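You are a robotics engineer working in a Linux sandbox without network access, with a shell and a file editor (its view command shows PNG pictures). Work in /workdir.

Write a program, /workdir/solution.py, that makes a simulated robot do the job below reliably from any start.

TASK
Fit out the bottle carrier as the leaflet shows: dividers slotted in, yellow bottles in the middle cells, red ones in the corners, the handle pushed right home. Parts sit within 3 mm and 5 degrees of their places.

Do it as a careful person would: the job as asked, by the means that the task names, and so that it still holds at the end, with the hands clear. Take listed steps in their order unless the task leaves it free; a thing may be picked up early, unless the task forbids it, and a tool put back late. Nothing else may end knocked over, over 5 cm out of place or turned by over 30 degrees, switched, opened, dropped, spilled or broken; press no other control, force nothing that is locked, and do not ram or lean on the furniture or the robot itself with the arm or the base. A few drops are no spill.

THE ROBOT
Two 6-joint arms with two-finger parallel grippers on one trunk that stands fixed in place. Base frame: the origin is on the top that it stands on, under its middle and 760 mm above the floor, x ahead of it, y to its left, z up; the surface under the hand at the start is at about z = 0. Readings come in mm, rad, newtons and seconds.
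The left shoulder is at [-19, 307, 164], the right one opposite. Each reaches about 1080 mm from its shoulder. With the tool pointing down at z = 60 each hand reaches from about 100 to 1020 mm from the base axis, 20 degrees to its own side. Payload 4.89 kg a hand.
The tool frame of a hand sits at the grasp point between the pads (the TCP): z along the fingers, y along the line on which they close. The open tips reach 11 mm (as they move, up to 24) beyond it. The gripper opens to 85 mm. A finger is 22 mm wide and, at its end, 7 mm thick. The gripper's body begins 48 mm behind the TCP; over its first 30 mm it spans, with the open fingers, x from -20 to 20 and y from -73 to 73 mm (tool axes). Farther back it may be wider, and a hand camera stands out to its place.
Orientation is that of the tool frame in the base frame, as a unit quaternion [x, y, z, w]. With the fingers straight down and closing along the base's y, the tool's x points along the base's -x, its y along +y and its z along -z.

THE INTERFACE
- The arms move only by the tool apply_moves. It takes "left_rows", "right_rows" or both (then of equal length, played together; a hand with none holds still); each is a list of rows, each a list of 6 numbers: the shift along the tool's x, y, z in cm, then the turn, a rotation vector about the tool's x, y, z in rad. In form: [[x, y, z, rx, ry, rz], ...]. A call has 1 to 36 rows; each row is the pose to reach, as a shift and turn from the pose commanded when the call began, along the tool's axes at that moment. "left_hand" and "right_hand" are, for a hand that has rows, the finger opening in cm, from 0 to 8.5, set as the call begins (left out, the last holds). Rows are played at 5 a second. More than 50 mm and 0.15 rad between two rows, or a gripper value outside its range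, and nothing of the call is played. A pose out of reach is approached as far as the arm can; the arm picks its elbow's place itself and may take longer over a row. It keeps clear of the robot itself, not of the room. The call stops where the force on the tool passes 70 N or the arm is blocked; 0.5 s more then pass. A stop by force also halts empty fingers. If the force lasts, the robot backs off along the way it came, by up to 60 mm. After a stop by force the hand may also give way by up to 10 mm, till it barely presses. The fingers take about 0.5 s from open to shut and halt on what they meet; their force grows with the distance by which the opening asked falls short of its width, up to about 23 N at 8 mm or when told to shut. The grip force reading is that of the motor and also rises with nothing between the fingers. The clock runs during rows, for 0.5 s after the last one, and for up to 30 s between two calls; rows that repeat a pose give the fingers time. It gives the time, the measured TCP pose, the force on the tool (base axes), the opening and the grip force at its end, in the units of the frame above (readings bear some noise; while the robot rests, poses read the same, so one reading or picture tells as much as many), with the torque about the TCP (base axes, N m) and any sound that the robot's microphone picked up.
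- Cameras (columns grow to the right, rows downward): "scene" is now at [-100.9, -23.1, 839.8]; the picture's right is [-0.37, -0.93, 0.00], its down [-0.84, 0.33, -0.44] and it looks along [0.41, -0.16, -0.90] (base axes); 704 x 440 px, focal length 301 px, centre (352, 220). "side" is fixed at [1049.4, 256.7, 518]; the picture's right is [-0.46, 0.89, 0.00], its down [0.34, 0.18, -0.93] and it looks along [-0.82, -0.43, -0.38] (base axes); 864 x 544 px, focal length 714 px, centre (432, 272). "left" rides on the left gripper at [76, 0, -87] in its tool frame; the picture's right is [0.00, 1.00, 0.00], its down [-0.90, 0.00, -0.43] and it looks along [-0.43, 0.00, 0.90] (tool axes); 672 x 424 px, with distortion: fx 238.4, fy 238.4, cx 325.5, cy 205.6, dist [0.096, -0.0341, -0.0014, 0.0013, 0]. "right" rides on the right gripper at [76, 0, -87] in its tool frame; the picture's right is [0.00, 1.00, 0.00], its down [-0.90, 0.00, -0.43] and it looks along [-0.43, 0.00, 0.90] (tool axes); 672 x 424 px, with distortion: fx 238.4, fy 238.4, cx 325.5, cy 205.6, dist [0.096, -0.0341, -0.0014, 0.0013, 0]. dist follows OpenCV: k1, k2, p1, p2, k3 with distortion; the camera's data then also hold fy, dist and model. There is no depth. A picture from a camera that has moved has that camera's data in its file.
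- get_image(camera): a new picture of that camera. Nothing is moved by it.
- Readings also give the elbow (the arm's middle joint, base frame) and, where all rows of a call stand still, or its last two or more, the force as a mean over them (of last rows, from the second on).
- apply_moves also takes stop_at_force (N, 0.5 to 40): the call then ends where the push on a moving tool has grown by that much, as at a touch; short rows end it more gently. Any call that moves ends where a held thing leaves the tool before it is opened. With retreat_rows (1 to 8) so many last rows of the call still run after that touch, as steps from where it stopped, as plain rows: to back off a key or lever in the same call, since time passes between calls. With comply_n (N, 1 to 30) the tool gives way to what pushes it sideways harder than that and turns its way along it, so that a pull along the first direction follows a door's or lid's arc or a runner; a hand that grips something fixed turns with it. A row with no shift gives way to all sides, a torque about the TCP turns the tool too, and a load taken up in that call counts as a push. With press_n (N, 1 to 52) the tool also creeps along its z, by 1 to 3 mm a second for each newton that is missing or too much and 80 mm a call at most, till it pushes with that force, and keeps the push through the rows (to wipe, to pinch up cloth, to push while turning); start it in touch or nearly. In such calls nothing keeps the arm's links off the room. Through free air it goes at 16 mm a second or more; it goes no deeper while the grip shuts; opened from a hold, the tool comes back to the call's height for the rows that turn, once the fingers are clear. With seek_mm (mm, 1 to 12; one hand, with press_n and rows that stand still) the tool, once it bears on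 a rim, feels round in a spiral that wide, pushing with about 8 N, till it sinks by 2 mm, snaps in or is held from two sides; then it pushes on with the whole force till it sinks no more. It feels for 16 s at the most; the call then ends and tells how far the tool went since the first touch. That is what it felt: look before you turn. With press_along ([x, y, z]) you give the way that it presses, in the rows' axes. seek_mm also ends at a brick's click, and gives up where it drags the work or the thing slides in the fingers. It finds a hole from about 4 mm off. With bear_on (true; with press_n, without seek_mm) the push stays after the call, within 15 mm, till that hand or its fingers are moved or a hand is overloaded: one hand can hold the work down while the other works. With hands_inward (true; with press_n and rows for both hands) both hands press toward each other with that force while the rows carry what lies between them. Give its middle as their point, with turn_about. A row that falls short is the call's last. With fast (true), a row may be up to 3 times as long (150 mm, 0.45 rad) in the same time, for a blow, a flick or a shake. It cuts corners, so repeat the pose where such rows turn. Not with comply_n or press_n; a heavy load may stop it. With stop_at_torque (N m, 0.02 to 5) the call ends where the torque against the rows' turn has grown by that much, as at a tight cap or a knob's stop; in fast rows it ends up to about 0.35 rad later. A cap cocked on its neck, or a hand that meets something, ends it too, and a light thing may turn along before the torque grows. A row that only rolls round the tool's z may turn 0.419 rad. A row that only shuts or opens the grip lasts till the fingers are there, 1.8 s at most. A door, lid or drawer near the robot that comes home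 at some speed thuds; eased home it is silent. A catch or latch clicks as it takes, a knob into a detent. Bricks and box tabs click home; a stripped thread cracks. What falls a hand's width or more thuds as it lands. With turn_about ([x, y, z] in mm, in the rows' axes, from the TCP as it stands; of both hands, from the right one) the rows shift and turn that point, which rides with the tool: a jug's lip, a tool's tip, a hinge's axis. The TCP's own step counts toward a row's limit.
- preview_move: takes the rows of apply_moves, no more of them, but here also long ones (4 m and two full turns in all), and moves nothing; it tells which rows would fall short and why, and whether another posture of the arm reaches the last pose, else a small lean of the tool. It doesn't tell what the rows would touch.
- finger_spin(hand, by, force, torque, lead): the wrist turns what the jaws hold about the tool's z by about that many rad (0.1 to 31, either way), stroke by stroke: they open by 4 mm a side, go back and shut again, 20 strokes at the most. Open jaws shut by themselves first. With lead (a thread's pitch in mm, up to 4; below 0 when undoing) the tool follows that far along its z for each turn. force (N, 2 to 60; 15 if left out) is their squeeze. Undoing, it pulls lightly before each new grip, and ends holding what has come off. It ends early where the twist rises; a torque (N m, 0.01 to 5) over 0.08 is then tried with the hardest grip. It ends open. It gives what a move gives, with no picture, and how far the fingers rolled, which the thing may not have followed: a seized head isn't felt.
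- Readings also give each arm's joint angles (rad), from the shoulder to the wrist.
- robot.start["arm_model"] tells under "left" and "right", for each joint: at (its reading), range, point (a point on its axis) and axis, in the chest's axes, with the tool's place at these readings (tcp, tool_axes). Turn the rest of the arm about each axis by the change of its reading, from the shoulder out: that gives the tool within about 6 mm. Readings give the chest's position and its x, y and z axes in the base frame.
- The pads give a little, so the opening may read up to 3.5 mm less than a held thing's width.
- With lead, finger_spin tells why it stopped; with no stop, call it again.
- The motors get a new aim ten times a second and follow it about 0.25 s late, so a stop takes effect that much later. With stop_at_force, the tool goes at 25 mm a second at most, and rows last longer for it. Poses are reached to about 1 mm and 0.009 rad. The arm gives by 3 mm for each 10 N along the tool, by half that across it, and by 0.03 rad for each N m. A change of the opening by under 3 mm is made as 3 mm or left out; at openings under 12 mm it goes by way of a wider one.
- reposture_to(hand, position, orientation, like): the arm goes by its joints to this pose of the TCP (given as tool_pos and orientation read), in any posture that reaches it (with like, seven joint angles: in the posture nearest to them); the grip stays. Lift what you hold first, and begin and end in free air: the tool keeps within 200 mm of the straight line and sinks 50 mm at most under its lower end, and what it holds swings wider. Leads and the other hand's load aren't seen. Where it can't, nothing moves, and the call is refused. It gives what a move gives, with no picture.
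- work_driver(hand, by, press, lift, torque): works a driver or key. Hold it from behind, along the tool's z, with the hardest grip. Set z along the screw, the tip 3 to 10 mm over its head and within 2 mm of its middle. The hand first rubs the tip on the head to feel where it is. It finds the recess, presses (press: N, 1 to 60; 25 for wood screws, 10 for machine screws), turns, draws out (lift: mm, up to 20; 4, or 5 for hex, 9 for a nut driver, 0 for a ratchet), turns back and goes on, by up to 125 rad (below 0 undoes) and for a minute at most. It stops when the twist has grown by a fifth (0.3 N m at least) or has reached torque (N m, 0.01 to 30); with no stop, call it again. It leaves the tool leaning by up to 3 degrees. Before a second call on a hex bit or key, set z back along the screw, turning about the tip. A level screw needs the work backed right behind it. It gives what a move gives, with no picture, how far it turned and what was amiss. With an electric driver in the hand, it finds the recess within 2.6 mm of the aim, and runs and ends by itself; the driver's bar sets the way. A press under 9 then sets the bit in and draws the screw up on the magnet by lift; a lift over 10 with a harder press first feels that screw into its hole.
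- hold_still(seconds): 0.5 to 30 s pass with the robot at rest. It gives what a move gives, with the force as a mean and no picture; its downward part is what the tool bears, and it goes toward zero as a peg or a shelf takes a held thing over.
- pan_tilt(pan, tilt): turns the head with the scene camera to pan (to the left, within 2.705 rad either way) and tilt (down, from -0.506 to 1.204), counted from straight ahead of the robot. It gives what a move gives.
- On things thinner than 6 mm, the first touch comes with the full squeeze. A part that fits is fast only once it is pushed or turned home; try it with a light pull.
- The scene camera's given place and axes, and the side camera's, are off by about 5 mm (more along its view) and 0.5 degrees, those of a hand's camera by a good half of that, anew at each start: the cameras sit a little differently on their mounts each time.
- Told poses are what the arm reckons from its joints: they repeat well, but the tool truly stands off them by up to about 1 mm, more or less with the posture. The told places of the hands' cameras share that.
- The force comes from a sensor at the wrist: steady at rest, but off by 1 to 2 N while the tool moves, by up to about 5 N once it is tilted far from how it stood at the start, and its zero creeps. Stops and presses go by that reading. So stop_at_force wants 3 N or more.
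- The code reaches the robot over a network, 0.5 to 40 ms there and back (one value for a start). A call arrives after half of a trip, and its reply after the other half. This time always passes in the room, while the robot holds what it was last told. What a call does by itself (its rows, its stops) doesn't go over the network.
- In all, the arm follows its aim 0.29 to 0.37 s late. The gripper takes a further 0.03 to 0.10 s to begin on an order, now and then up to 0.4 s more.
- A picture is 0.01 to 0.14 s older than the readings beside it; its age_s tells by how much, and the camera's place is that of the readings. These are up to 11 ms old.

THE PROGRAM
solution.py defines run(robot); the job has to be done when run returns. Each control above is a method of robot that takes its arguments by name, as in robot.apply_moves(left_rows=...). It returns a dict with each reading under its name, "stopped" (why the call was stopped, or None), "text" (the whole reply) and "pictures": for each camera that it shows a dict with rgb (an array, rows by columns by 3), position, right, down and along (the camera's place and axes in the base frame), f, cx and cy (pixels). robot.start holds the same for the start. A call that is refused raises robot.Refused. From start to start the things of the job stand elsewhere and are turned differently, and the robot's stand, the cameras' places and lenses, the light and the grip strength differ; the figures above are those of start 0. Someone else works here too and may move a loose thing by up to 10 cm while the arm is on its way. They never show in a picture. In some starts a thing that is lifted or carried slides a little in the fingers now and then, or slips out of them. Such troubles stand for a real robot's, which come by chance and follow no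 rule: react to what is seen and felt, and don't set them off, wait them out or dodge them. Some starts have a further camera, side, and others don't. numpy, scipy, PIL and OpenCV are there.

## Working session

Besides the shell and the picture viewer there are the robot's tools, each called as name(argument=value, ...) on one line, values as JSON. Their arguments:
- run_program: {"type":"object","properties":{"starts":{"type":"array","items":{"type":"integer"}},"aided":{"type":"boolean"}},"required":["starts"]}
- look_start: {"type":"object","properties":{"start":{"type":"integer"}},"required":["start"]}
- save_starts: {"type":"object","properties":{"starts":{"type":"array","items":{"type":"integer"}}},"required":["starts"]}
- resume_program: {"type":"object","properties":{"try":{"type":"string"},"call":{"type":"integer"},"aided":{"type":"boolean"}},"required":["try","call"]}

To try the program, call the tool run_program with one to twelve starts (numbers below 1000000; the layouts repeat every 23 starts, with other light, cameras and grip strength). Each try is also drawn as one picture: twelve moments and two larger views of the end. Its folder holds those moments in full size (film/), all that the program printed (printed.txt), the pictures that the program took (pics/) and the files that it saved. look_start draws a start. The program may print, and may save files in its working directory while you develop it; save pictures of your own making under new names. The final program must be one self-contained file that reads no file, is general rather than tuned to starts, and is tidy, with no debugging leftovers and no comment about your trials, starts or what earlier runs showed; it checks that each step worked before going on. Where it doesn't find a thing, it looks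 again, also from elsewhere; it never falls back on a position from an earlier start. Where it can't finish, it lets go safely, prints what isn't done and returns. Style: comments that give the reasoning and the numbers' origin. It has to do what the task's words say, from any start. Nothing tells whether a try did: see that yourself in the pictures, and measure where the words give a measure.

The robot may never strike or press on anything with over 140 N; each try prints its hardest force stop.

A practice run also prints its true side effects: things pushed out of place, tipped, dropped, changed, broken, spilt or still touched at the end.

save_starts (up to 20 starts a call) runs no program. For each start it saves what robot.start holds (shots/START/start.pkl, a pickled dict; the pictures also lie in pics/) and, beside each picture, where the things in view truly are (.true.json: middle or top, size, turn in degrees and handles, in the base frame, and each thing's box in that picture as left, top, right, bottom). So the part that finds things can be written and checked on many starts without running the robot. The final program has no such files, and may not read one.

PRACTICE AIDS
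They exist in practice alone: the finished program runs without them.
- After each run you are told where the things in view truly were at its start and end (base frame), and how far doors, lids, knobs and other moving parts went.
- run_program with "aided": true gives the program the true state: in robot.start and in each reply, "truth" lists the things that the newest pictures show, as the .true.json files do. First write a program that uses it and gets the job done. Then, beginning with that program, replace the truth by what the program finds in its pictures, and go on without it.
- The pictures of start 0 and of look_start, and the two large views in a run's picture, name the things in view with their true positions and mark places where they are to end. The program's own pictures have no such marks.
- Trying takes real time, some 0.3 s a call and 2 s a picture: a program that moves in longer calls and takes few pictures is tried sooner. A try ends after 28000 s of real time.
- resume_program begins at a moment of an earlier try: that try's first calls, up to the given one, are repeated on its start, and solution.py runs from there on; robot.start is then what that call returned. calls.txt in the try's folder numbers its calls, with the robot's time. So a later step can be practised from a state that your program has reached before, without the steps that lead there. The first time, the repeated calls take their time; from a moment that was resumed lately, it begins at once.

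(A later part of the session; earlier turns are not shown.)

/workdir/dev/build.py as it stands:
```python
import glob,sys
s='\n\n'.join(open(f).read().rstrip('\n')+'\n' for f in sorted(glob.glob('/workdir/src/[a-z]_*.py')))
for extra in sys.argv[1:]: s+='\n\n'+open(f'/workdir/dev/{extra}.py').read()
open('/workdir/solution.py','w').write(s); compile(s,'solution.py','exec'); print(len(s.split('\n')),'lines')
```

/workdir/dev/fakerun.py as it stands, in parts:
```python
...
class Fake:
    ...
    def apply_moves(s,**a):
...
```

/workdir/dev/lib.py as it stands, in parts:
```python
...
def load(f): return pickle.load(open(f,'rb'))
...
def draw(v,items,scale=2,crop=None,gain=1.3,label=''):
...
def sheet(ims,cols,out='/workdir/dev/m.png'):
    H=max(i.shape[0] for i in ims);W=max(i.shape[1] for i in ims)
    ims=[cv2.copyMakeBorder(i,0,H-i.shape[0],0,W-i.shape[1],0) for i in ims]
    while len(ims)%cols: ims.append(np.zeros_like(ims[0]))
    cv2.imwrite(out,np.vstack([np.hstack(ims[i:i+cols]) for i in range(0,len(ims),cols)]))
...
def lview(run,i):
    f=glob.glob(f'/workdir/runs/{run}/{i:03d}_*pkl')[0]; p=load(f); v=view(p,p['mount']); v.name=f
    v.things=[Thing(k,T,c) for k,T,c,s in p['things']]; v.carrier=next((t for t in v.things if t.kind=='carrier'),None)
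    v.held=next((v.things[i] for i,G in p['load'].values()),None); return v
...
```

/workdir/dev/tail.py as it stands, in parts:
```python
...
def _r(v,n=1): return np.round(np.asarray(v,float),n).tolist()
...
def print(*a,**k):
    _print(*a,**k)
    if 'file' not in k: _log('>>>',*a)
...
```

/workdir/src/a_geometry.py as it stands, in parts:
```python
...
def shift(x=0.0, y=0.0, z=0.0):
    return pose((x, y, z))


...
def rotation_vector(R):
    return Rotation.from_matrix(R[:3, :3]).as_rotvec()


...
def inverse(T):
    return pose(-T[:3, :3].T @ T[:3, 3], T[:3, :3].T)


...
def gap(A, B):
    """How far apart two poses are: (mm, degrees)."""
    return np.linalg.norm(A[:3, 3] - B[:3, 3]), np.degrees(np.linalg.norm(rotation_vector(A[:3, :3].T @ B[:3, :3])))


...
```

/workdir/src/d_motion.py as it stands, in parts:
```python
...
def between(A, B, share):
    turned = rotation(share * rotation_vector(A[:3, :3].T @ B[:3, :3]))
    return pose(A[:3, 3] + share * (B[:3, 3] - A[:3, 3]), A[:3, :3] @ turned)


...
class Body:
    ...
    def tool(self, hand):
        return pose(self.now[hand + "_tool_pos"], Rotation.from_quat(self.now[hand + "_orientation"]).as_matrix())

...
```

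```bash
cd /workdir; cut -c1-220 runs/016_start0/log.txt | grep -v "^  l" | head -90
```

```text
PIC 001_sight left sight<trial<_run cpu 1
      fit short s0.86 n46 [0.1, -0.1, -0.1, 0.0, -0.1, -0.0] sd[0.18, 0.18, 0.26, 0.16, 0.32, 0.13] ERR[-0.3, 0.9, -0.6] tilt 0/0.3 dyaw -0.1 measure_load
      fit short s0.86 n46 [0.1, -0.1, -0.1, 0.0, -0.0, -0.0] sd[0.18, 0.18, 0.26, 0.16, 0.32, 0.13] ERR[-0.3, 0.9, -0.6] tilt 0/0.3 dyaw -0.1 measure_load
      fit carrier s0.86 n379 [-0.1, -0.2, 0.1, -0.0] sd[0.05, 0.1, 0.11, 0.03] ERR[0.0, 1.5, -0.1] tilt 0/0.0 dyaw 0.1 refit
PIC 002_sight left sight<trial<_run cpu 1
      fit short s0.86 n46 [-0.3, -0.0, -0.2, 0.0, -0.0, -0.0] sd[0.19, 0.17, 0.26, 0.16, 0.33, 0.12] ERR[0.4, -0.1, -0.6] tilt 1/0.4 dyaw 0.4 measure_load
      fit short s0.86 n46 [-0.2, -0.0, -0.2, 0.0, -0.0, -0.0] sd[0.19, 0.17, 0.26, 0.16, 0.33, 0.12] ERR[0.4, -0.1, -0.6] tilt 1/0.4 dyaw 0.4 measure_load
      fit carrier s0.86 n373 [0.1, -0.1, -0.0, 0.1] sd[0.05, 0.1, 0.11, 0.03] ERR[0.1, 1.4, -0.1] tilt 0/0.0 dyaw 0.1 refit
PIC 003_sight left sight<trial<_run cpu 1
      fit short s0.84 n46 [0.3, 0.1, -0.2, 0.0, 0.1, -0.0] sd[0.19, 0.17, 0.27, 0.16, 0.34, 0.12] ERR[0.3, 0.3, -0.4] tilt 0/0.2 dyaw 0.0 measure_load
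      fit short s0.86 n46 [0.3, 0.1, -0.2, 0.0, 0.1, -0.0] sd[0.19, 0.17, 0.27, 0.16, 0.34, 0.12] ERR[0.3, 0.3, -0.4] tilt 0/0.3 dyaw 0.0 measure_load
      fit carrier s0.82 n345 [-0.1, 0.4, 0.3, -0.0] sd[0.04, 0.12, 0.09, 0.03] ERR[0.0, 1.8, 0.3] tilt 0/0.0 dyaw 0.1 refit
>>> off 1 pitch 0 None foot [0.0, -0.4, 60.3] pitch 0.2 slid -0.1 carrier [-0.1, 0.4] [-0.4, 0.2, 0.5] [-0.07, -0.13, 0.06]
PIC 004_sight left sight<trial<_run cpu 1
      fit short s0.86 n46 [0.0, 0.0, -0.1, 0.0, -0.0, -0.0] sd[0.19, 0.17, 0.26, 0.16, 0.33, 0.12] ERR[-0.0, 0.5, 0.4] tilt 0/0.2 dyaw 0.0 measure_load
      fit short s0.86 n46 [0.0, 0.0, -0.1, 0.0, -0.0, -0.0] sd[0.19, 0.17, 0.26, 0.16, 0.33, 0.12] ERR[-0.0, 0.5, 0.4] tilt 0/0.2 dyaw 0.0 measure_load
      fit carrier s0.86 n382 [-0.2, -0.3, -0.0, 0.0] sd[0.05, 0.1, 0.11, 0.03] ERR[-0.2, 1.5, 0.2] tilt 0/0.0 dyaw 0.1 refit
PIC 005_sight left sight<trial<_run cpu 2
      fit short s0.86 n46 [-0.2, 0.1, 0.3, 0.0, -0.0, -0.0] sd[0.19, 0.17, 0.26, 0.16, 0.33, 0.12] ERR[0.4, 0.5, 0.1] tilt 0/0.2 dyaw 0.0 measure_load
      fit short s0.86 n46 [-0.2, 0.1, 0.3, 0.0, -0.0, -0.0] sd[0.19, 0.17, 0.26, 0.16, 0.33, 0.12] ERR[0.4, 0.5, 0.1] tilt 0/0.2 dyaw 0.0 measure_load
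      fit carrier s0.86 n382 [0.2, 0.1, -0.1, -0.0] sd[0.05, 0.1, 0.11, 0.03] ERR[0.1, 1.6, 0.1] tilt 0/0.0 dyaw 0.1 refit
PIC 006_sight left sight<trial<_run cpu 2
      fit short s0.87 n46 [0.0, -0.0, -0.1, 0.0, -0.4, -0.0] sd[0.17, 0.16, 0.26, 0.16, 0.31, 0.12] ERR[-0.2, 0.9, -0.6] tilt 1/0.5 dyaw 0.4 measure_load
      fit short s0.87 n46 [0.1, -0.0, -0.1, 0.0, -0.5, -0.0] sd[0.18, 0.16, 0.26, 0.16, 0.31, 0.12] ERR[-0.1, 0.9, -0.5] tilt 1/0.6 dyaw 0.4 measure_load
      fit carrier s0.83 n356 [0.3, 0.0, -0.0, 0.1] sd[0.04, 0.11, 0.1, 0.03] ERR[0.3, 1.7, 0.1] tilt 0/0.0 dyaw 0.2 refit
>>> off 2 pitch 0 touched foot [1.7, -1.0, 73.3] pitch -0.4 slid 0.4 carrier [0.3, 0.0] [-0.2, -0.3, 0.7] [0.05, 0.01, 0.0]
PIC 007_sight left sight<trial<_run cpu 2
      fit short s0.86 n46 [0.2, 0.0, -0.2, 0.0, -0.2, -0.0] sd[0.18, 0.17, 0.26, 0.16, 0.31, 0.12] ERR[-0.2, 0.7, -0.4] tilt 1/0.7 dyaw 0.4 measure_load
      fit short s0.86 n46 [0.2, 0.0, -0.1, 0.0, -0.1, -0.0] sd[0.18, 0.17, 0.26, 0.16, 0.31, 0.12] ERR[-0.2, 0.7, -0.4] tilt 1/0.7 dyaw 0.4 measure_load
      fit carrier s0.86 n392 [0.0, -0.2, -0.0, -0.0] sd[0.05, 0.1, 0.11, 0.03] ERR[0.4, 1.5, 0.1] tilt 0/0.0 dyaw 0.2 refit
PIC 008_sight left sight<trial<_run cpu 2
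      fit short s0.87 n46 [-0.2, 0.0, -0.0, 0.0, 0.1, -0.0] sd[0.18, 0.16, 0.26, 0.16, 0.31, 0.12] ERR[0.4, 0.1, -0.4] tilt 0/0.2 dyaw 0.4 measure_load
      fit short s0.87 n46 [-0.2, 0.0, -0.0, 0.0, 0.1, -0.0] sd[0.18, 0.16, 0.26, 0.16, 0.31, 0.12] ERR[0.4, 0.1, -0.4] tilt 0/0.2 dyaw 0.4 measure_load
      fit carrier s0.87 n384 [-0.0, -0.1, -0.0, 0.0] sd[0.05, 0.1, 0.11, 0.03] ERR[0.3, 1.5, 0.1] tilt 0/0.0 dyaw 0.2 refit
PIC 009_sight left sight<trial<_run cpu 3
      fit short s0.88 n46 [0.1, 0.0, -0.1, 0.0, -0.6, -0.0] sd[0.19, 0.17, 0.26, 0.16, 0.33, 0.12] ERR[0.1, 0.3, -0.4] tilt 1/0.7 dyaw -0.1 measure_load
      fit short s0.88 n46 [0.1, 0.0, -0.1, 0.0, -0.6, -0.0] sd[0.19, 0.17, 0.26, 0.16, 0.33, 0.12] ERR[0.1, 0.3, -0.4] tilt 1/0.7 dyaw -0.1 measure_load
      fit carrier s0.83 n356 [1.1, -0.0, 0.0, 0.2] sd[0.04, 0.1, 0.1, 0.03] ERR[0.4, 1.4, 0.1] tilt 0/0.0 dyaw 0.4 refit
>>> off 3 pitch 0 touched foot [2.0, -0.0, 73.5] pitch -0.7 slid 0.6 carrier [1.2, -0.0] [-0.1, 0.7, 0.7] [-0.08, -0.08, 0.05]
PIC 010_sight left sight<trial<_run cpu 3
      fit short s0.88 n46 [0.2, 0.1, 0.1, -0.0, -0.0, 0.0] sd[0.19, 0.17, 0.26, 0.16, 0.33, 0.12] ERR[-0.2, 0.3, -0.6] tilt 1/0.7 dyaw -0.1 measure_load
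      fit short s0.86 n46 [0.2, 0.1, 0.1, -0.0, -0.0, 0.0] sd[0.19, 0.17, 0.26, 0.16, 0.33, 0.12] ERR[-0.2, 0.3, -0.6] tilt 1/0.7 dyaw -0.1 measure_load
      fit carrier s0.86 n387 [-0.3, -0.1, -0.1, 0.0] sd[0.05, 0.1, 0.11, 0.03] ERR[0.1, 1.3, -0.0] tilt 0/0.0 dyaw 0.5 refit
PIC 011_sight left sight<trial<_run cpu 3
      fit short s0.84 n46 [0.2, -0.1, -0.2, 0.0, 0.0, -0.0] sd[0.19, 0.17, 0.26, 0.16, 0.33, 0.12] ERR[-0.2, 0.7, 0.0] tilt 0/0.3 dyaw 0.5 measure_load
      fit short s0.84 n46 [0.2, -0.1, -0.2, 0.0, 0.0, -0.0] sd[0.19, 0.17, 0.26, 0.16, 0.33, 0.12] ERR[-0.2, 0.7, 0.0] tilt 0/0.3 dyaw 0.5 measure_load
      fit carrier s0.84 n367 [0.0, -0.2, 0.1, 0.0] sd[0.05, 0.11, 0.11, 0.03] ERR[0.2, 1.1, 0.1] tilt 0/0.0 dyaw 0.5 refit
PIC 012_sight left sight<trial<_run cpu 3
      fit short s0.89 n45 [-0.2, 0.1, -0.2, 0.0, -0.0, -0.0] sd[0.19, 0.17, 0.26, 0.16, 0.33, 0.12] ERR[0.0, 0.4, 0.2] tilt 0/0.3 dyaw 0.4 measure_load
      fit short s0.89 n46 [-0.2, 0.1, -0.2, 0.0, -0.0, -0.0] sd[0.19, 0.17, 0.26, 0.16, 0.33, 0.12] ERR[0.0, 0.4, 0.2] tilt 0/0.3 dyaw 0.4 measure_load
      fit carrier s0.79 n342 [0.1, 0.6, 0.3, -0.0] sd[0.04, 0.13, 0.09, 0.03] ERR[0.3, 1.7, 0.4] tilt 0/0.0 dyaw 0.4 refit
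>>> off 0 pitch 0 None foot [0.2, -0.2, 59.8] pitch 0.3 slid 0.0 carrier [0.1, 0.6] [-0.2, -0.4, 0.6] [0.02, -0.1, -0.02]
PIC 013_sight left sight<trial<_run cpu 4
      fit short s0.86 n46 [-0.0, -0.0, 0.1, 0.0, 0.1, -0.0] sd[0.19, 0.16, 0.26, 0.16, 0.33, 0.12] ERR[0.0, 0.7, 0.2] tilt 0/0.4 dyaw 0.4 measure_load
      fit short s0.86 n46 [-0.0, -0.0, 0.1, 0.0, 0.1, -0.0] sd[0.19, 0.16, 0.26, 0.16, 0.33, 0.12] ERR[0.0, 0.7, 0.2] tilt 0/0.4 dyaw 0.4 measure_load
      fit carrier s0.84 n375 [-0.0, -0.4, -0.3, 0.0] sd[0.05, 0.1, 0.11, 0.03] ERR[0.3, 1.3, 0.1] tilt 0/0.0 dyaw 0.5 refit
PIC 014_sight left sight<trial<_run cpu 4
      fit short s0.87 n46 [0.0, -0.1, 0.3, 0.0, -0.1, -0.0] sd[0.19, 0.17, 0.26, 0.16, 0.33, 0.12] ERR[0.3, 0.4, -0.5] tilt 1/0.4 dyaw 0.4 measure_load
      fit short s0.87 n46 [0.0, -0.1, 0.3, 0.0, -0.1, -0.0] sd[0.19, 0.17, 0.26, 0.16, 0.33, 0.12] ERR[0.3, 0.4, -0.5] tilt 1/0.4 dyaw 0.4 measure_load
      fit carrier s0.84 n376 [-0.1, -0.0, -0.1, 0.0] sd[0.05, 0.1, 0.1, 0.03] ERR[0.2, 1.2, -0.0] tilt 0/0.0 dyaw 0.5 refit
PIC 015_sight left sight<trial<_run cpu 4
      fit short s0.88 n46 [0.4, 0.0, -0.1, 0.0, -0.6, 0.0] sd[0.2, 0.17, 0.26, 0.16, 0.34, 0.12] ERR[0.4, -0.1, -0.2] tilt 1/0.9 dyaw 0.5 measure_load
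      fit short s0.88 n46 [0.4, 0.1, -0.1, 0.0, -0.5, 0.0] sd[0.2, 0.17, 0.27, 0.16, 0.34, 0.12] ERR[0.3, -0.1, -0.1] tilt 1/0.7 dyaw 0.5 measure_load
      fit carrier s0.83 n350 [0.0, 0.3, -0.0, 0.0] sd[0.05, 0.11, 0.1, 0.03] ERR[0.2, 1.6, -0.1] tilt 0/0.0 dyaw 0.5 refit
>>> off 1.5 pitch 0 touched foot [1.5, -1.0, 72.9] pitch -0.7 slid 0.6 carrier [0.0, 0.3] [-0.7, -0.1, 1.0] [-0.03, 0.09, 0.0]
PIC 016_sight left sight<trial<_run cpu 4
      fit short s0.87 n46 [-0.1, 0.1, 0.1, -0.0, 0.0, 0.0] sd[0.2, 0.17, 0.26, 0.16, 0.34, 0.12] ERR[-0.4, 0.5, -0.6] tilt 0/0.5 dyaw 0.5 measure_load
      fit short s0.86 n46 [0.1, 0.1, -0.1, -0.0, 0.0, 0.0] sd[0.2, 0.17, 0.26, 0.16, 0.34, 0.12] ERR[-0.4, 0.5, -0.4] tilt 0/0.5 dyaw 0.5 measure_load
      fit carrier s0.83 n384 [0.1, -0.2, -0.0, 0.1] sd[0.05, 0.1, 0.11, 0.03] ERR[0.3, 1.4, -0.1] tilt 0/0.0 dyaw 0.5 refit
PIC 017_sight left sight<trial<_run cpu 5
      fit short s0.84 n46 [-0.3, -0.1, -0.3, 0.0, 0.1, -0.0] sd[0.2, 0.17, 0.26, 0.16, 0.34, 0.12] ERR[0.2, 0.5, 0.1] tilt 0/0.0 dyaw 0.5 measure_load
      fit short s0.84 n46 [-0.2, -0.1, -0.4, 0.0, 0.0, -0.0] sd[0.2, 0.17, 0.26, 0.16, 0.35, 0.12] ERR[0.2, 0.5, 0.2] tilt 0/0.1 dyaw 0.5 measure_load
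      fit carrier s0.84 n359 [0.1, -0.2, 0.0, -0.0] sd[0.05, 0.1, 0.11, 0.03] ERR[0.4, 1.2, -0.0] tilt 0/0.0 dyaw 0.5 refit
PIC 018_sight left sight<trial<_run cpu 5
      fit short s0.86 n46 [0.1, -0.1, -0.3, 0.0, -0.1, -0.0] sd[0.2, 0.16, 0.26, 0.16, 0.34, 0.12] ERR[0.4, 0.1, 0.2] tilt 0/0.1 dyaw 0.5 measure_load
      fit short s0.86 n46 [0.1, -0.1, -0.3, 0.0, -0.1, -0.0] sd[0.2, 0.16, 0.26, 0.16, 0.34, 0.12] ERR[0.4, 0.1, 0.3] tilt 0/0.1 dyaw 0.5 measure_load
      fit carrier s0.79 n341 [0.1, 0.2, 0.1, -0.0] sd[0.04, 0.12, 0.09, 0.03] ERR[0.5, 1.5, 0.1] tilt 0/0.0 dyaw 0.5 refit
>>> off -1 pitch 0 None foot [-0.3, -0.4, 60.2] pitch -0.1 slid 0.1 carrier [0.1, 0.2] [-0.1, 0.0, 0.4] [-0.05, -0.07, 0.03]
PIC 019_sight left sight<trial<_run cpu 5
      fit short s0.85 n46 [0.1, 0.1, 0.4, -0.0, 0.1, 0.0] sd[0.2, 0.17, 0.28, 0.16, 0.35, 0.12] ERR[0.2, 0.1, -0.1] tilt 0/0.1 dyaw 0.5 measure_load
      fit short s0.85 n46 [0.1, 0.1, 0.3, -0.0, 0.1, 0.0] sd[0.2, 0.17, 0.28, 0.16, 0.35, 0.12] ERR[0.1, 0.1, -0.0] tilt 0/0.0 dyaw 0.5 measure_load
      fit carrier s0.86 n366 [-0.2, -0.0, -0.2, 0.0] sd[0.05, 0.1, 0.11, 0.04] ERR[0.3, 1.4, -0.1] tilt 0/0.0 dyaw 0.5 refit
PIC 020_sight left sight<trial<_run cpu 5
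      fit short s0.86 n46 [0.3, -0.0, -0.1, 0.0, -0.0, -0.0] sd[0.2, 0.16, 0.26, 0.16, 0.34, 0.12] ERR[0.3, 0.2, -0.4] tilt 0/0.1 dyaw 0.5 measure_load
      fit short s0.86 n46 [0.3, -0.0, -0.1, 0.0, -0.0, -0.0] sd[0.2, 0.16, 0.26, 0.16, 0.34, 0.12] ERR[0.3, 0.2, -0.4] tilt 0/0.1 dyaw 0.5 measure_load
      fit carrier s0.84 n376 [-0.1, 0.1, 0.2, 0.0] sd[0.05, 0.1, 0.11, 0.03] ERR[0.2, 1.5, 0.1] tilt 0/0.0 dyaw 0.5 refit
PIC 021_sight left sight<trial<_run cpu 6
      fit short s0.88 n46 [0.2, -0.0, -0.2, 0.0, -2.2, -0.0] sd[0.2, 0.17, 0.26, 0.16, 0.34, 0.12] ERR[0.3, 0.6, -0.2] tilt 2/2.2 dyaw 0.5 measure_load
      fit short s0.88 n46 [0.2, -0.0, -0.2, 0.0, -2.2, -0.0] sd[0.2, 0.17, 0.26, 0.16, 0.34, 0.12] ERR[0.3, 0.6, -0.2] tilt 2/2.2 dyaw 0.5 measure_load
      fit carrier s0.83 n356 [-0.1, -0.1, 0.0, -0.0] sd[0.05, 0.11, 0.1, 0.03] ERR[0.2, 1.4, 0.1] tilt 0/0.0 dyaw 0.5 refit
```

```bash
cd /workdir; cat > dev/x_reach.py <<'EOF'
def trial(job):
    b,s=job.body,job.scene; h='left'; G=b.load[h][1]
    state={'C':b.aim[h]}
    def mv(tag,T,n=None,touch=None,rep=1):
        C=state['C']; n=n or max(2,int(gap(C,T)[0]/25)+2); back=inverse(C)
        poses=[between(C,T,(k+1)/n) for k in range(n)]+[T]*rep
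        call={h+'_rows':[[*map(float,(back@P)[:3,3]/10),*map(float,rotation_vector(back@P))] for P in poses]}
        if touch: call['stop_at_force']=touch
        b.now=b.robot.apply_moves(**call); state['C']=T
        M=b.tool(h); d=M[:3,3]-T[:3,3]; r=np.degrees(rotation_vector(M[:3,:3]@T[:3,:3].T)); f=(M@inverse(G))[:3,3]-(T@inverse(G))[:3,3]
        print(f'{tag:10s}',_r(d,2),_r(r,2),'foot',_r(f,2),b.now['stopped'] or '')
    T0=shift(0,0,40)@b.aim[h]
    mv('up',T0)
    for k in range(2):
        mv('down10',shift(0,0,-10)@T0,touch=8); mv('down10',shift(0,0,-20)@T0,touch=8); mv('down5',shift(0,0,-25)@T0,touch=8); mv('down5',shift(0,0,-30)@T0,touch=8)
        mv('hold',shift(0,0,-30)@T0); mv('hold',shift(0,0,-30)@T0,rep=6)
        mv('up10',shift(0,0,-20)@T0); mv('up20',T0); mv('hold',T0)
    for dx in (1,2,1,0,-1,-2,-1,0,0.5,0): mv(f'x{dx}',shift(dx,0,0)@T0)
    for dy in (1,2,1,0,-1,-2,-1,0): mv(f'y{dy}',shift(0,dy,0)@T0)
    for k in range(3):
        mv('up',shift(0,0,60)@T0); mv('down',shift(0,0,-20)@T0,touch=8); mv('down',shift(0,0,-35)@T0,touch=8)
    mv('up',shift(0,0,60)@T0)
EOF
python dev/resume.py 015_start0 26 x_reach; head -c 1500 runs/015_start0/calls.txt
```

```text
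1657 lines
try 015_start0 call 74
1 1.4 s apply_moves
2 2.8 s apply_moves
3 5.8 s apply_moves
4 9.3 s apply_moves
5 10.5 s pan_tilt
6 10.5 s get_image
7 14.5 s apply_moves
8 14.5 s get_image
9 16.7 s apply_moves
10 16.7 s get_image
11 19.1 s apply_moves
12 19.1 s get_image
13 21.3 s apply_moves
14 21.3 s get_image
15 28.7 s apply_moves
16 32.3 s apply_moves
17 32.3 s get_image
18 36.1 s apply_moves
19 36.1 s get_image
20 42.4 s apply_moves
21 42.4 s get_image
22 46.6 s apply_moves
23 46.6 s get_image
24 48.4 s apply_moves
25 48.4 s get_image
26 52.0 s apply_moves
27 56.4 s apply_moves
28 56.4 s get_image
29 60.3 s apply_moves
30 60.3 s get_image
31 66.5 s apply_moves
32 66.5 s get_image
33 70.8 s apply_moves
34 70.8 s get_image
35 72.6 s apply_moves
36 72.6 s get_image
37 94.0 s apply_moves
38 94.0 s get_image
39 100.5 s apply_moves
40 100.5 s get_image
41 104.3 s apply_moves
42 105.9 s apply_moves
43 107.9 s apply_moves
44 110.5 s apply_moves
45 113.3 s apply_moves
46 113.3 s get_image
47 120.6 s apply_moves
48 120.6 s get_image
49 123.8 s apply_moves
50 123.8 s get_image
51 126.5 s apply_moves
52 129.7 s apply_moves
53 131.7 s apply_moves
54 133.5 s apply_moves
55 135.5 s apply_moves
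56 137.8 s apply_moves
57 145.2 s apply_moves
58 146.8 s apply_moves
59 148.6 s apply_moves
60 148.6 s get_image
61 152.1 s apply_moves
62 152.1 s get_image
63 157.7 s apply_moves
64 157.7 s get_image
65 161.5 s apply_moves
66 163.1 s apply_moves
67 165.1 s apply_moves
68 167.7 s apply_moves
69 171.7 s apply_moves
70 171.7 s ge
```

resume_program(try="015_start0", call=74, aided=true)

```text
start 0: the program ran to its end; ended at 251 s after 47 calls; force stops 0; side effects: carrier short1 is still touched; picture: runs/017_start0/film.png
truly, at the start (base frame, mm): long divider middle [392.0, 163.0, 52.0], turned -90.0 degrees; short divider middle [269.0, 174.0, 60.0], turned 0.0 degrees; short divider middle [269.0, 84.0, 60.0], turned 0.0 degrees; carrier handle middle [166.0, 163.0, 31.0], turned 180.0 degrees; small red bottle middle [317.0, -387.0, 97.0], turned -107.0 degrees; small yellow bottle middle [317.0, -475.0, 97.0], turned -90.0 degrees; small red bottle middle [317.0, -297.0, 97.0], turned -74.0 degrees; small red bottle middle [209.0, -504.0, 97.0], turned -30.0 degrees; small yellow bottle middle [223.0, -299.0, 97.0], turned -90.0 degrees; small red bottle middle [223.0, -387.0, 97.0], turned -73.0 degrees; bottle board middle [270.0, -387.0, 7.0], turned -90.0 degrees; bottle carrier leaflet middle [546.0, -437.0, 133.0], turned -89.0 degrees; glass middle [614.0, 113.0, 45.0], turned -180.0 degrees; bottle carrier middle [225.0, -117.0, 110.0], turned -90.0 degrees; water carafe middle [610.0, 228.0, 105.0], turned -180.0 degrees
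truly, at the end (base frame, mm): long divider middle [225.0, -118.0, 46.0], turned -90.0 degrees; short divider middle [269.0, 174.0, 60.0], turned 0.0 degrees; short divider middle [225.0, -149.0, 239.0], turned 0.0 degrees; carrier handle middle [166.0, 164.0, 31.0], turned 180.0 degrees; small red bottle middle [317.0, -387.0, 97.0], turned -107.0 degrees; small yellow bottle middle [317.0, -475.0, 97.0], turned -90.0 degrees; small red bottle middle [317.0, -297.0, 97.0], turned -74.0 degrees; small red bottle middle [209.0, -504.0, 97.0], turned -30.0 degrees; small yellow bottle middle [223.0, -299.0, 97.0], turned -90.0 degrees; small red bottle middle [223.0, -387.0, 97.0], turned -73.0 degrees; bottle carrier middle [225.0, -118.0, 110.0], turned -90.0 degrees; bottle board middle [270.0, -387.0, 7.0], turned -90.0 degrees; divider board middle [288.0, 164.0, 19.0], turned -90.0 degrees
2, 0.0] [-0.11, 0.0, 0.02] foot [-0.9, -0.0, -0.0] 
down5      [-0.8, 0.2, 0.6] [-0.02, 0.0, -0.11] foot [-0.8, 0.21, 0.6] 
hold       [-0.8, 0.2, 0.6] [-0.02, 0.0, -0.11] foot [-0.8, 0.21, 0.6] 
hold       [-0.7, 0.2, 0.6] [-0.02, 0.0, -0.11] foot [-0.7, 0.21, 0.6] 
up10       [-1.0, 0.5, 0.4] [-0.02, 0.0, -0.11] foot [-1.0, 0.51, 0.4] 
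up20       [-0.6, -0.1, 0.3] [-0.02, 0.0, -0.11] foot [-0.6, -0.09, 0.3] 
hold       [-0.6, 0.0, 0.3] [-0.02, 0.0, -0.11] foot [-0.6, 0.01, 0.3] 
x1         [-0.6, 0.1, 0.0] [-0.02, 0.0, -0.11] foot [-0.6, 0.11, -0.0] 
x2         [-0.4, 0.1, -0.1] [-0.02, 0.0, -0.11] foot [-0.4, 0.11, -0.1] 
x1         [-0.7, 0.1, 0.8] [-0.02, 0.0, -0.11] foot [-0.7, 0.11, 0.8] 
x0         [-0.8, 0.1, 0.7] [-0.02, 0.0, -0.11] foot [-0.8, 0.11, 0.7] 
x-1        [-0.8, 0.2, 0.4] [-0.02, 0.0, -0.11] foot [-0.8, 0.21, 0.4] 
x-2        [-0.8, 0.1, 0.3] [-0.02, 0.0, -0.11] foot [-0.8, 0.11, 0.3] 
x-1        [-0.5, 0.1, 0.3] [-0.02, 0.0, -0.11] foot [-0.5, 0.11, 0.3] 
x0         [-0.9, 0.2, 0.1] [-0.02, 0.0, -0.11] foot [-0.9, 0.21, 0.1] 
x0.5       [-0.4, 0.1, -0.2] [-0.02, 0.0, -0.11] foot [-0.4, 0.11, -0.2] 
x0         [0.1, 0.1, -0.2] [-0.02, 0.0, -0.11] foot [0.1, 0.11, -0.2] 
y1         [-0.7, 0.0, 0.6] [-0.02, 0.0, -0.11] foot [-0.7, 0.01, 0.6] 
y2         [-0.8, 0.3, 0.6] [-0.02, 0.0, -0.11] foot [-0.8, 0.31, 0.6] 
y1         [-0.9, 1.3, 0.6] [-0.02, 0.0, -0.11] foot [-0.9, 1.31, 0.6] 
y0         [0.0, 0.7, 0.3] [-0.02, 0.0, -0.11] foot [0.0, 0.71, 0.3] 
y-1        [0.0, 1.1, 0.2] [-0.02, 0.0, -0.11] foot [0.0, 1.11, 0.2] 
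y-2        [0.2, 1.1, -0.1] [-0.02, 0.0, -0.11] foot [0.2, 1.11, -0.1] 
y-1        [0.2, 0.1, -0.2] [-0.02, 0.0, -0.11] foot [0.2, 0.11, -0.2] 
y0         [0.1, 0.2, 0.7] [-0.02, 0.0, -0.11] foot [0.1, 0.21, 0.7] 
up         [-0.3, 0.5, 0.6] [-0.02, 0.0, -0.11] foot [-0.3, 0.51, 0.6] 
down       [-0.4, 0.4, 0.6] [-0.02, 0.0, -0.11] foot [-0.4, 0.41, 0.6] 
down       [-0.3, 0.2, 0.2] [-0.02, 0.0, -0.11] foot [-0.3, 0.21, 0.2] 
up         [-0.8, 0.4, 0.6] [-0.02, 0.0, -0.11] foot [-0.8, 0.41, 0.6] 
down       [-0.7, 0.2, 0.2] [-0.11, 0.0, 0.02] foot [-0.7, -0.0, 0.2] 
down       [-0.9, 0.4, 0.1] [-0.02, 0.0, -0.11] foot [-0.9, 0.41, 0.1] 
up         [-0.3, 0.4, 0.3] [-0.02, 0.0, -0.11] foot [-0.3, 0.41, 0.3] 
down       [-0.5, 0.1, 0.4] [-0.02, 0.0, -0.11] foot [-0.5, 0.11, 0.4] 
down       [-0.4, 0.2, 0.1] [-0.02, 0.0, -0.11] foot [-0.4, 0.21, 0.1] 
up         [-0.5, 0.4, 0.5] [-0.02, 0.0, -0.11] foot [-0.5, 0.41, 0.5]
```

```bash
cd /workdir; awk '/=== STEP \(.handle/{c++} c==1' runs/015_start8/log.txt | cut -c1-210
```

```text
=== STEP ('handle', None) [-117.0, 0.0, 199.0]
CHOSE handle [164.0, 269.0, 31.0] 8.7 ('left', [-12.0, 0.0, 162.0], 'lean', 10.0) cpu 37
  r t531.0 n22 f p[400.3, -284.2, 730.6] F[1.7, -1.5, -1.0] M[0.22, -0.04, 0.02] w46.0 travel<park<travel 
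  l t535.2 n18 f p[163.4, 228.6, 267.1] F[0.5, 0.5, -0.7] M[-0.04, 0.07, 0.02] w40.0 travel<take<fetch 
PIC 068_review left review<take<fetch cpu 37
      fit handle s0.83 n154 [0.3, 1.1, 0.0, -0.1] sd[0.14, 0.38, 0.45, 0.11] ERR[0.5, 0.5, -0.4] tilt 90/90.0 refit
  l t543.6 n10 f8.0 p[163.5, 229.4, 96.9] F[0.3, 0.3, -0.1] M[-0.03, 0.05, 0.0] w40.0 take<fetch<_step 
PIC 069_review left review<take<fetch cpu 37
      fit handle s0.80 n134 [0.1, -1.8, 0.1, 0.0] sd[0.08, 0.5, 0.47, 0.07] ERR[0.6, -1.3, -0.3] tilt 90/90.0 refit
  l t547.4 n8 f8.0 p[163.4, 227.8, 42.3] F[0.1, 1.0, 0.2] M[-0.11, 0.02, 0.0] w40.0 take<fetch<_step 
  l t549.0 n4 f p[163.4, 227.8, 42.3] F[-0.3, 0.7, -0.6] M[-0.04, -0.03, 0.01] w15.5 grip<shut<take 
  l t551.1 n7 f p[164.3, 227.8, 82.3] F[0.5, 0.8, -1.3] M[-0.08, 0.08, 0.0] w15.5 lift<fetch<_step 
  l t553.7 n10 f p[163.6, 227.7, 262.8] F[0.4, 0.9, -1.2] M[-0.1, 0.06, -0.01] w15.5 lift<fetch<_step 
  l t558.7 n21 f p[224.6, -305.8, 263.0] F[-0.4, -0.4, -1.4] M[0.08, -0.06, 0.0] w15.5 travel<carry<arrive 
PIC 070_sight left sight<arrive<fetch cpu 37
      fit handle s0.66 n91 [-0.4, 0.5, -0.6, -0.0, -0.2, 0.1] sd[1.47, 0.08, 0.64, 0.16, 0.72, 0.07] ERR[0.4, -1.2, -0.4] tilt 90/89.7 measure_load
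      fit handle s0.66 n91 [-0.4, 0.5, -0.6, -0.0, -0.2, 0.1] sd[1.48, 0.08, 0.64, 0.16, 0.72, 0.07] ERR[0.4, -1.2, -0.4] tilt 90/89.7 measure_load
      fit carrier s0.69 n62 [-0.1, 1.8, -0.0, 0.1] sd[0.44, 0.26, 0.47, 0.33] ERR[0.8, 0.7, 0.1] tilt 0/0.0 dyaw -0.0 refit
  l t562.3 n8 f8.0 p[225.0, -303.0, 210.4] F[0.4, 0.9, -0.9] M[-0.1, 0.05, 0.01] w15.5 advance<fetch<_step 
PIC 071_sight left sight<advance<fetch cpu 37
      fit handle s0.64 n92 [0.0, -0.1, 0.1, 0.0, 0.1, -0.0] sd[1.47, 0.08, 0.65, 0.16, 0.75, 0.07] ERR[0.4, -1.4, -0.0] tilt 90/89.8 measure_load
      fit handle s0.64 n92 [0.0, -0.1, 0.1, 0.0, 0.1, -0.0] sd[1.47, 0.08, 0.65, 0.16, 0.75, 0.07] ERR[0.4, -1.4, -0.0] tilt 90/89.8 measure_load
      fit carrier s0.66 n42 [0.0, 0.1, -0.1, -0.2] sd[0.46, 0.27, 0.48, 0.27] ERR[0.9, 0.8, -0.0] tilt 0/0.0 dyaw -0.2 refit
  l t565.4 n7 f8.0 p[224.3, -263.6, 210.4] F[1.3, 0.2, -1.1] M[-0.04, 0.1, -0.06] w15.5 advance<fetch<_step 
  l t571.2 n6 f6.0 p[224.8, -142.0, 210.5] F[0.3, 0.2, -0.8] M[0.01, 0.01, -0.02] w15.5 push<_step 
  l t572.8 n4 f p[224.9, -142.0, 210.4] F[-0.2, 0.3, -0.2] M[-0.02, -0.03, -0.01] w40.0 grip<release<_step 
  l t574.6 n6 f p[224.9, -141.9, 261.0] F[0.3, 0.4, -0.6] M[-0.04, 0.06, 0.0] w40.0 rise<_step 
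  l t576.1 n4 f p[224.7, -142.1, 268.2] F[-0.2, 0.9, -1.2] M[-0.07, -0.03, -0.03] w40.0 rise<_step 
  l t579.7 n15 f p[226.5, -31.5, 300.6] F[-0.4, 0.2, -0.1] M[0.0, -0.05, 0.01] w40.0 travel<push_home<_step 
PIC 072_push_home left push_home<_step cpu 38
  l t583.6 n16 f p[225.7, -30.7, 300.4] F[0.2, 0.2, -1.1] M[0.02, 0.04, 0.0] w40.0 travel<push_home<_step 
PIC 073_push_home left push_home<_step cpu 38
      fit handle s0.54 n252 [-3.8, -0.1, -0.1, -8.3, 0.3] sd[0.69, 0.11, 0.27, 0.48, 0.11] ERR[0.4, -1.5, 0.0] tilt 81/81.7 push_home
CHOSE handle [225.0, -101.0, 197.0] 1.2 ('left', [-12.0, 0.0, 50.0], 'lean', 2.0) cpu 38
  l t585.5 n5 f p[225.8, -28.8, 268.4] F[0.5, -0.2, -0.2] M[0.04, 0.07, 0.02] w40.0 travel<push_home<_step 
  l t589.2 n5 f8.0 p[225.5, -28.7, 198.6] F[0.1, 0.5, 0.1] M[-0.06, 0.0, 0.01] w40.0 push_home<_step 
  l t591.0 n4 f p[225.4, -28.7, 198.6] F[-0.3, 0.2, 0.1] M[-0.03, 0.03, -0.03] w15.5 grip<shut<push_home 
  l t594.7 n10 f8.0 p[226.1, 14.4, 210.2] F[0.2, 0.2, -0.9] M[0.03, 0.02, 0.0] w15.5 advance<push_home<_step 
PIC 074_sight left sight<advance<push_home cpu 38
      fit handle s0.54 n63 [1.1, 0.3, 0.5, -0.0, 0.7, 0.1] sd[0.74, 0.11, 1.48, 0.17, 1.67, 0.1] ERR[0.0, -0.4, -1.6] tilt 89/90.5 measure_load
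      fit handle s0.57 n64 [2.0, 0.4, 1.4, -0.0, 0.2, 0.1] sd[0.4, 0.1, 1.42, 0.16, 1.59, 0.1] ERR[0.1, 0.7, -1.7] tilt 89/90.0 measure_load
      fit handle s0.57 n64 [2.1, 0.4, 1.5, -0.0, 0.1, 0.1] sd[0.43, 0.1, 1.6, 0.16, 1.94, 0.1] ERR[0.1, 0.7, -1.6] tilt 89/89.9 measure_load
      fit carrier s0.51 n128 [-0.6, -3.8, -0.3, 0.0] sd[0.17, 0.14, 0.34, 0.17] ERR[0.3, -3.0, -0.3] tilt 0/0.0 dyaw -0.2 refit
  l t597.2 n7 f8.0 p[225.5, 34.6, 212.7] F[0.4, -0.8, 3.3] M[0.17, 0.05, 0.0] w15.5 advance<push_home<_step 
  l t598.8 n4 f6.0 p[225.5, 48.1, 212.7] F[0.0, -1.8, 4.0] M[0.16, 0.07, 0.03] w15.5 push<push_home<_step 
  l t600.8 n4 f p[225.5, 48.3, 212.7] F[0.5, 0.2, -1.1] M[0.02, 0.06, 0.01] w40.0 grip<release<push_home 
  l t602.7 n6 f p[225.3, 49.5, 261.0] F[0.3, 0.3, -1.2] M[-0.01, 0.04, 0.0] w40.0 rise<push_home<_step 
  l t604.1 n4 f p[225.5, 49.2, 266.7] F[-0.1, 0.2, -1.5] M[0.02, 0.0, -0.01] w40.0 rise<push_home<_step 
PIC 075_in_place left in_place<_step cpu 38
      fit carrier s0.56 n299 [0.0, 2.7, 0.2, -0.0] sd[0.15, 0.15, 0.34, 0.09] ERR[0.3, -0.3, -0.1] tilt 0/0.0 dyaw -0.2 refit
      fit handle s0.79 n95 [0.4, 1.2, -0.1] sd[0.1, 0.37, 1.32] ERR[0.7, 0.9, -0.2] tilt 90/90.0 in_place
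IN_PLACE True
>>> The carrier is fitted out.
```

```bash
cd /workdir; awk '/=== STEP \(.handle/{c++} c==1' runs/015_start15/log.txt | cut -c1-210 | head -75
```

```text
=== STEP ('handle', None) [-117.0, 0.0, 199.0]
CHOSE handle [166.0, 200.0, 30.0] 8.4 ('left', [-12.0, -3.0, 160.0], 'lean', 15.0) cpu 43
  r t580.6 n17 f p[400.6, -284.9, 730.5] F[2.5, 0.1, 3.5] M[0.01, 0.6, -0.02] w45.9 travel<park<travel 
  l t584.7 n17 f p[164.1, 161.0, 267.4] F[-0.9, 0.6, -1.9] M[-0.13, -0.21, -0.03] w40.0 travel<take<fetch 
PIC 072_review left review<take<fetch cpu 43
      fit handle s0.86 n144 [0.4, -0.2, -0.1, -0.0] sd[0.13, 0.55, 0.5, 0.11] ERR[0.2, 0.5, -0.8] tilt 90/90.0 refit
  l t593.1 n10 f8.0 p[164.6, 160.4, 96.5] F[-0.7, 0.6, -2.6] M[-0.12, -0.18, -0.01] w40.0 take<fetch<_step 
PIC 073_review left review<take<fetch cpu 43
      fit handle s0.80 n124 [0.1, -0.6, 0.1, 0.0] sd[0.11, 0.67, 0.46, 0.08] ERR[0.3, -0.2, -0.6] tilt 90/90.0 refit
  l t596.8 n8 f8.0 p[164.9, 159.7, 41.7] F[-1.4, 0.1, -1.3] M[-0.04, -0.24, 0.02] w40.0 take<fetch<_step 
  l t598.4 n4 f p[164.3, 159.8, 42.6] F[-0.2, 0.2, -0.1] M[-0.13, -0.24, 0.01] w15.5 grip<shut<take 
  l t600.4 n7 f p[163.9, 159.1, 81.7] F[-0.2, 0.3, -2.1] M[-0.09, -0.13, -0.02] w15.5 lift<fetch<_step 
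  l t603.1 n10 f p[163.1, 159.7, 261.9] F[-0.8, 1.1, -3.2] M[-0.2, -0.24, -0.04] w15.5 lift<fetch<_step 
  l t608.0 n21 f p[223.2, -353.2, 264.1] F[-1.1, 1.1, -1.2] M[-0.18, -0.16, 0.03] w15.5 travel<carry<arrive 
PIC 074_sight left sight<arrive<fetch cpu 44
      fit handle s0.63 n102 [-0.8, -0.1, 0.4, 0.0, 0.4, -0.0] sd[1.37, 0.07, 0.65, 0.17, 0.53, 0.06] ERR[0.1, -1.9, -0.1] tilt 90/90.4 measure_load
      fit handle s0.64 n101 [-0.8, -0.1, 0.4, 0.0, 0.4, -0.0] sd[1.37, 0.08, 0.65, 0.17, 0.53, 0.06] ERR[0.1, -2.0, -0.1] tilt 90/90.4 measure_load
      fit carrier s0.00 n0 [0.0, 0.0, 0.0, 0.0] sd0.0 ERR[0.6, -1.9, -0.0] tilt 0/0.0 dyaw -0.2 refit
PIC 075_sight left sight<arrive<fetch cpu 44
      fit handle s0.64 n102 [-0.6, -0.0, 0.2, -0.0, 0.3, -0.0] sd[1.37, 0.08, 0.65, 0.17, 0.51, 0.06] ERR[0.1, -2.5, -0.1] tilt 90/90.6 measure_load
      fit handle s0.65 n102 [-0.7, -0.0, 0.2, 0.0, 0.3, 0.0] sd[1.38, 0.08, 0.66, 0.17, 0.52, 0.06] ERR[0.1, -2.6, -0.1] tilt 90/90.6 measure_load
      fit carrier s0.00 n0 [0.0, 0.0, 0.0, 0.0] sd0.0 ERR[0.6, -1.9, -0.0] tilt 0/0.0 dyaw -0.2 refit
  l t609.7 n4 f p[224.2, -351.5, 264.4] F[-0.4, 0.6, -1.5] M[-0.11, -0.04, 0.02] w15.5 travel<carry<arrive 
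PIC 076_sight left sight<arrive<fetch cpu 44
      fit handle s0.63 n107 [-0.6, -0.0, 0.2, 0.0, 0.1, 0.0] sd[1.4, 0.08, 0.65, 0.17, 0.51, 0.06] ERR[-0.6, -2.6, -0.2] tilt 90/90.3 measure_load
      fit handle s0.63 n107 [-0.6, -0.0, 0.2, 0.0, 0.1, 0.0] sd[1.4, 0.08, 0.65, 0.17, 0.51, 0.06] ERR[-0.7, -2.6, -0.2] tilt 90/90.3 measure_load
      fit carrier s0.00 n0 [0.0, 0.0, 0.0, 0.0] sd0.0 ERR[0.6, -1.9, -0.0] tilt 0/0.0 dyaw -0.2 refit
  l t611.6 n6 f p[224.2, -350.3, 364.1] F[-1.1, 0.6, -1.4] M[-0.12, -0.16, 0.0] w15.5 arrive<fetch<_step 
PIC 077_sight left sight<arrive<fetch cpu 44
      fit handle s0.66 n107 [-0.6, -0.0, 0.0, 0.0, 0.3, 0.1] sd[1.32, 0.08, 0.63, 0.17, 0.48, 0.06] ERR[-0.7, -4.0, -0.4] tilt 89/90.4 measure_load
      fit handle s0.67 n108 [-0.6, -0.0, 0.0, 0.0, 0.3, 0.1] sd[1.31, 0.07, 0.63, 0.17, 0.48, 0.06] ERR[-0.7, -4.0, -0.4] tilt 89/90.4 measure_load
      fit carrier s0.62 n20 [0.5, 1.9, 0.0, 0.0] sd[1.71, 0.35, 0.5, 0.34] ERR[1.1, 0.1, -0.0] tilt 0/0.0 dyaw -0.1 refit
  l t613.6 n6 f p[224.0, -350.1, 264.1] F[-0.1, 0.3, -0.4] M[-0.06, -0.01, 0.04] w15.5 travel<carry<arrive 
PIC 078_sight left sight<arrive<fetch cpu 44
      fit handle s0.63 n105 [-0.6, -0.3, 0.2, 0.0, 0.1, -0.0] sd[1.38, 0.08, 0.66, 0.17, 0.5, 0.06] ERR[-0.5, -4.5, -0.8] tilt 89/90.1 measure_load
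      fit handle s0.63 n105 [-0.6, -0.3, 0.2, 0.0, 0.1, -0.0] sd[1.39, 0.08, 0.66, 0.17, 0.5, 0.06] ERR[-0.5, -4.5, -0.9] tilt 89/90.1 measure_load
      fit carrier s0.00 n0 [0.0, 0.0, 0.0, 0.0] sd0.0 ERR[0.6, -1.9, -0.0] tilt 0/0.0 dyaw -0.2 refit
  l t615.6 n6 f p[223.5, -349.0, 363.8] F[-0.9, 0.1, -0.9] M[-0.07, -0.14, 0.02] w15.5 arrive<fetch<_step 
PIC 079_sight left sight<arrive<fetch cpu 44
      fit handle s0.74 n108 [-0.1, 0.3, 0.3, -0.0, 0.1, 0.1] sd[1.28, 0.07, 0.63, 0.17, 0.47, 0.06] ERR[-0.7, -4.6, -0.5] tilt 89/89.9 measure_load
      fit handle s0.72 n109 [-0.1, 0.3, 0.3, -0.0, 0.1, 0.1] sd[1.26, 0.07, 0.63, 0.17, 0.47, 0.06] ERR[-0.7, -4.6, -0.5] tilt 89/90.0 measure_load
      fit carrier s0.00 n0 [0.0, 0.0, 0.0, 0.0] sd0.0 ERR[0.6, -1.9, -0.0] tilt 0/0.0 dyaw -0.2 refit
>>> The handle: the carrier is not where it was. Looking again.
  l t617.1 n4 f p[223.4, -349.0, 363.8] F[-1.1, 0.1, -0.9] M[-0.06, -0.17, 0.01] w15.5 let_go<_step 
  l t620.8 n15 f p[164.7, 163.9, 267.0] F[-0.2, 1.1, -2.5] M[-0.22, -0.14, -0.05] w15.5 travel<carry<set_down 
PIC 080_set_down left set_down<let_go<_step cpu 44
      fit handle s0.52 n98 [0.4, 0.0, -0.5, -0.0, -1.5, -0.1] sd[1.47, 0.09, 0.84, 0.17, 0.69, 0.07] ERR[-0.1, -4.4, 0.6] tilt 87/88.3 measure_load
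      fit handle s0.56 n98 [0.7, -0.0, -0.7, -0.0, -1.5, -0.1] sd[1.43, 0.09, 0.83, 0.17, 0.68, 0.07] ERR[-0.1, -4.1, 0.7] tilt 87/88.3 measure_load
      fit handle s0.57 n93 [3.1, 0.0, -1.3, -0.0, -2.3, -0.1] sd[2.27, 0.08, 0.96, 0.17, 0.96, 0.07] ERR[-0.1, -1.9, 0.7] tilt 87/87.5 measure_load
  l t630.3 n11 f8.0 p[164.8, 163.0, 67.3] F[-0.8, 0.4, -2.1] M[-0.12, -0.18, 0.0] w15.5 set_down<let_go<_step 
PIC 081_set_down left set_down<let_go<_step cpu 44
      fit handle s0.62 n100 [0.9, 0.2, -0.1, -0.0, -0.4, -0.0] sd[1.4, 0.08, 0.72, 0.17, 0.6, 0.07] ERR[0.3, -3.0, -0.1] tilt 89/89.7 measure_load
      fit handle s0.62 n100 [0.9, 0.2, -0.2, -0.0, -0.4, -0.0] sd[1.4, 0.08, 0.72, 0.17, 0.6, 0.07] ERR[0.3, -3.0, -0.0] tilt 89/89.7 measure_load
  l t633.0 n7 f8.0 p[163.8, 161.7, 42.7] F[-1.2, 0.5, -0.4] M[-0.27, -0.19, -0.04] w15.5 set_down<let_go<_step stopped in row 7 (left hand): TOUCH
  l t634.6 n4 f p[163.8, 161.8, 42.7] F[-0.9, 1.5, -1.8] M[-0.25, -0.21, -0.05] w40.0 grip<release<set_down 
  l t636.6 n7 f p[148.2, 161.4, 100.2] F[-0.8, 1.0, -3.0] M[-0.16, -0.25, -0.05] w40.0 set_down<let_go<_step 
  l t638.5 n6 f p[148.2, 161.4, 150.2] F[-0.4, 0.6, -2.5] M[-0.11, -0.17, -0.01] w40.0 rise<set_down<let_go 
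  l t640.3 n6 f p[148.0, 160.6, 268.1] F[-0.4, 0.6, -3.1] M[-0.09, -0.2, -0.01] w40.0 rise<set_down<let_go 
  l t642.3 n7 f p[148.5, 160.5, 419.7] F[-0.7, -0.1, -2.0] M[-0.02, -0.18, -0.03] w40.0 look_down<survey<_step 
  l t646.4 n17 f p[399.8, 284.4, 730.4] F[-0.9, 0.1, -4.0] M[-0.08, -0.59, -0.03] w40.0 travel<park<look_down 
PIC 082_look_down scene look_down<survey<_step cpu 45
      fit carrier s0.00 n0 [0.0, 0.0, 0.0, 0.0] sd0.0  refit
      discover carrier 1 None
  l t651.6 n16 f p[480.0, -69.4, 340.4] F[-0.3, 0.0, 1.0] M[0.02, -0.06, 0.04] w40.0 travel<survey<_step 
PIC 083_survey left survey<_step cpu 45
  l t653.9 n8 f p[480.2, 131.5, 340.1] F[-0.4, 0.2, 0.3] M[0.01, -0.04, 0.04] w40.0 travel<survey<_step 
PIC 084_survey left survey<_step cpu 45
  l t656.3 n9 f p[300.1, 262.1, 340.1] F[-0.9, -0.2, 0.6] M[0.07, -0.1, 0.02] w40.0 travel<survey<_step 
PIC 085_survey left survey<_step cpu 45
  l t658.6 n8 f p[480.1, 331.8, 339.6] F[0.0, -0.4, 0.5] M[0.08, 0.01, 0.02] w40.0 travel<survey<_step 
PIC 086_survey left survey<_step cpu 45
      discover carrier 4 (0.57, 1493, [223.4, -66.1, 110.1])
  l t663.4 n15 f p[400.2, 286.3, 730.1] F[0.5, 0.3, -3.4] M[-0.09, -0.39, -0.07] w40.0 travel<park<travel 
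  r t667.0 n15 f p[379.7, -245.6, 340.7] F[-0.2, -0.5, -1.1] M[0.05, 0.08, -0.02] w45.9 travel<survey<_step 
PIC 087_survey right survey<_step cpu 46
```

```bash
cd /workdir; cat > /tmp/v.py <<'EOF'
import sys; sys.path.insert(0,'/workdir/dev')
from lib import *
ims=[]
for run,i in (('015_start8',70),('015_start8',71),('015_start15',74),('015_start8',72),('015_start8',73),('015_start8',74)):
    v=lview(run,i); it=[(v.carrier,[t for t in v.things if t is not v.carrier])]
    if v.held: it.append((v.held,[]))
    ims.append(draw(v,it,1.3))
sheet(ims,2)
EOF
python /tmp/v.py
```

```text
(no output)
```

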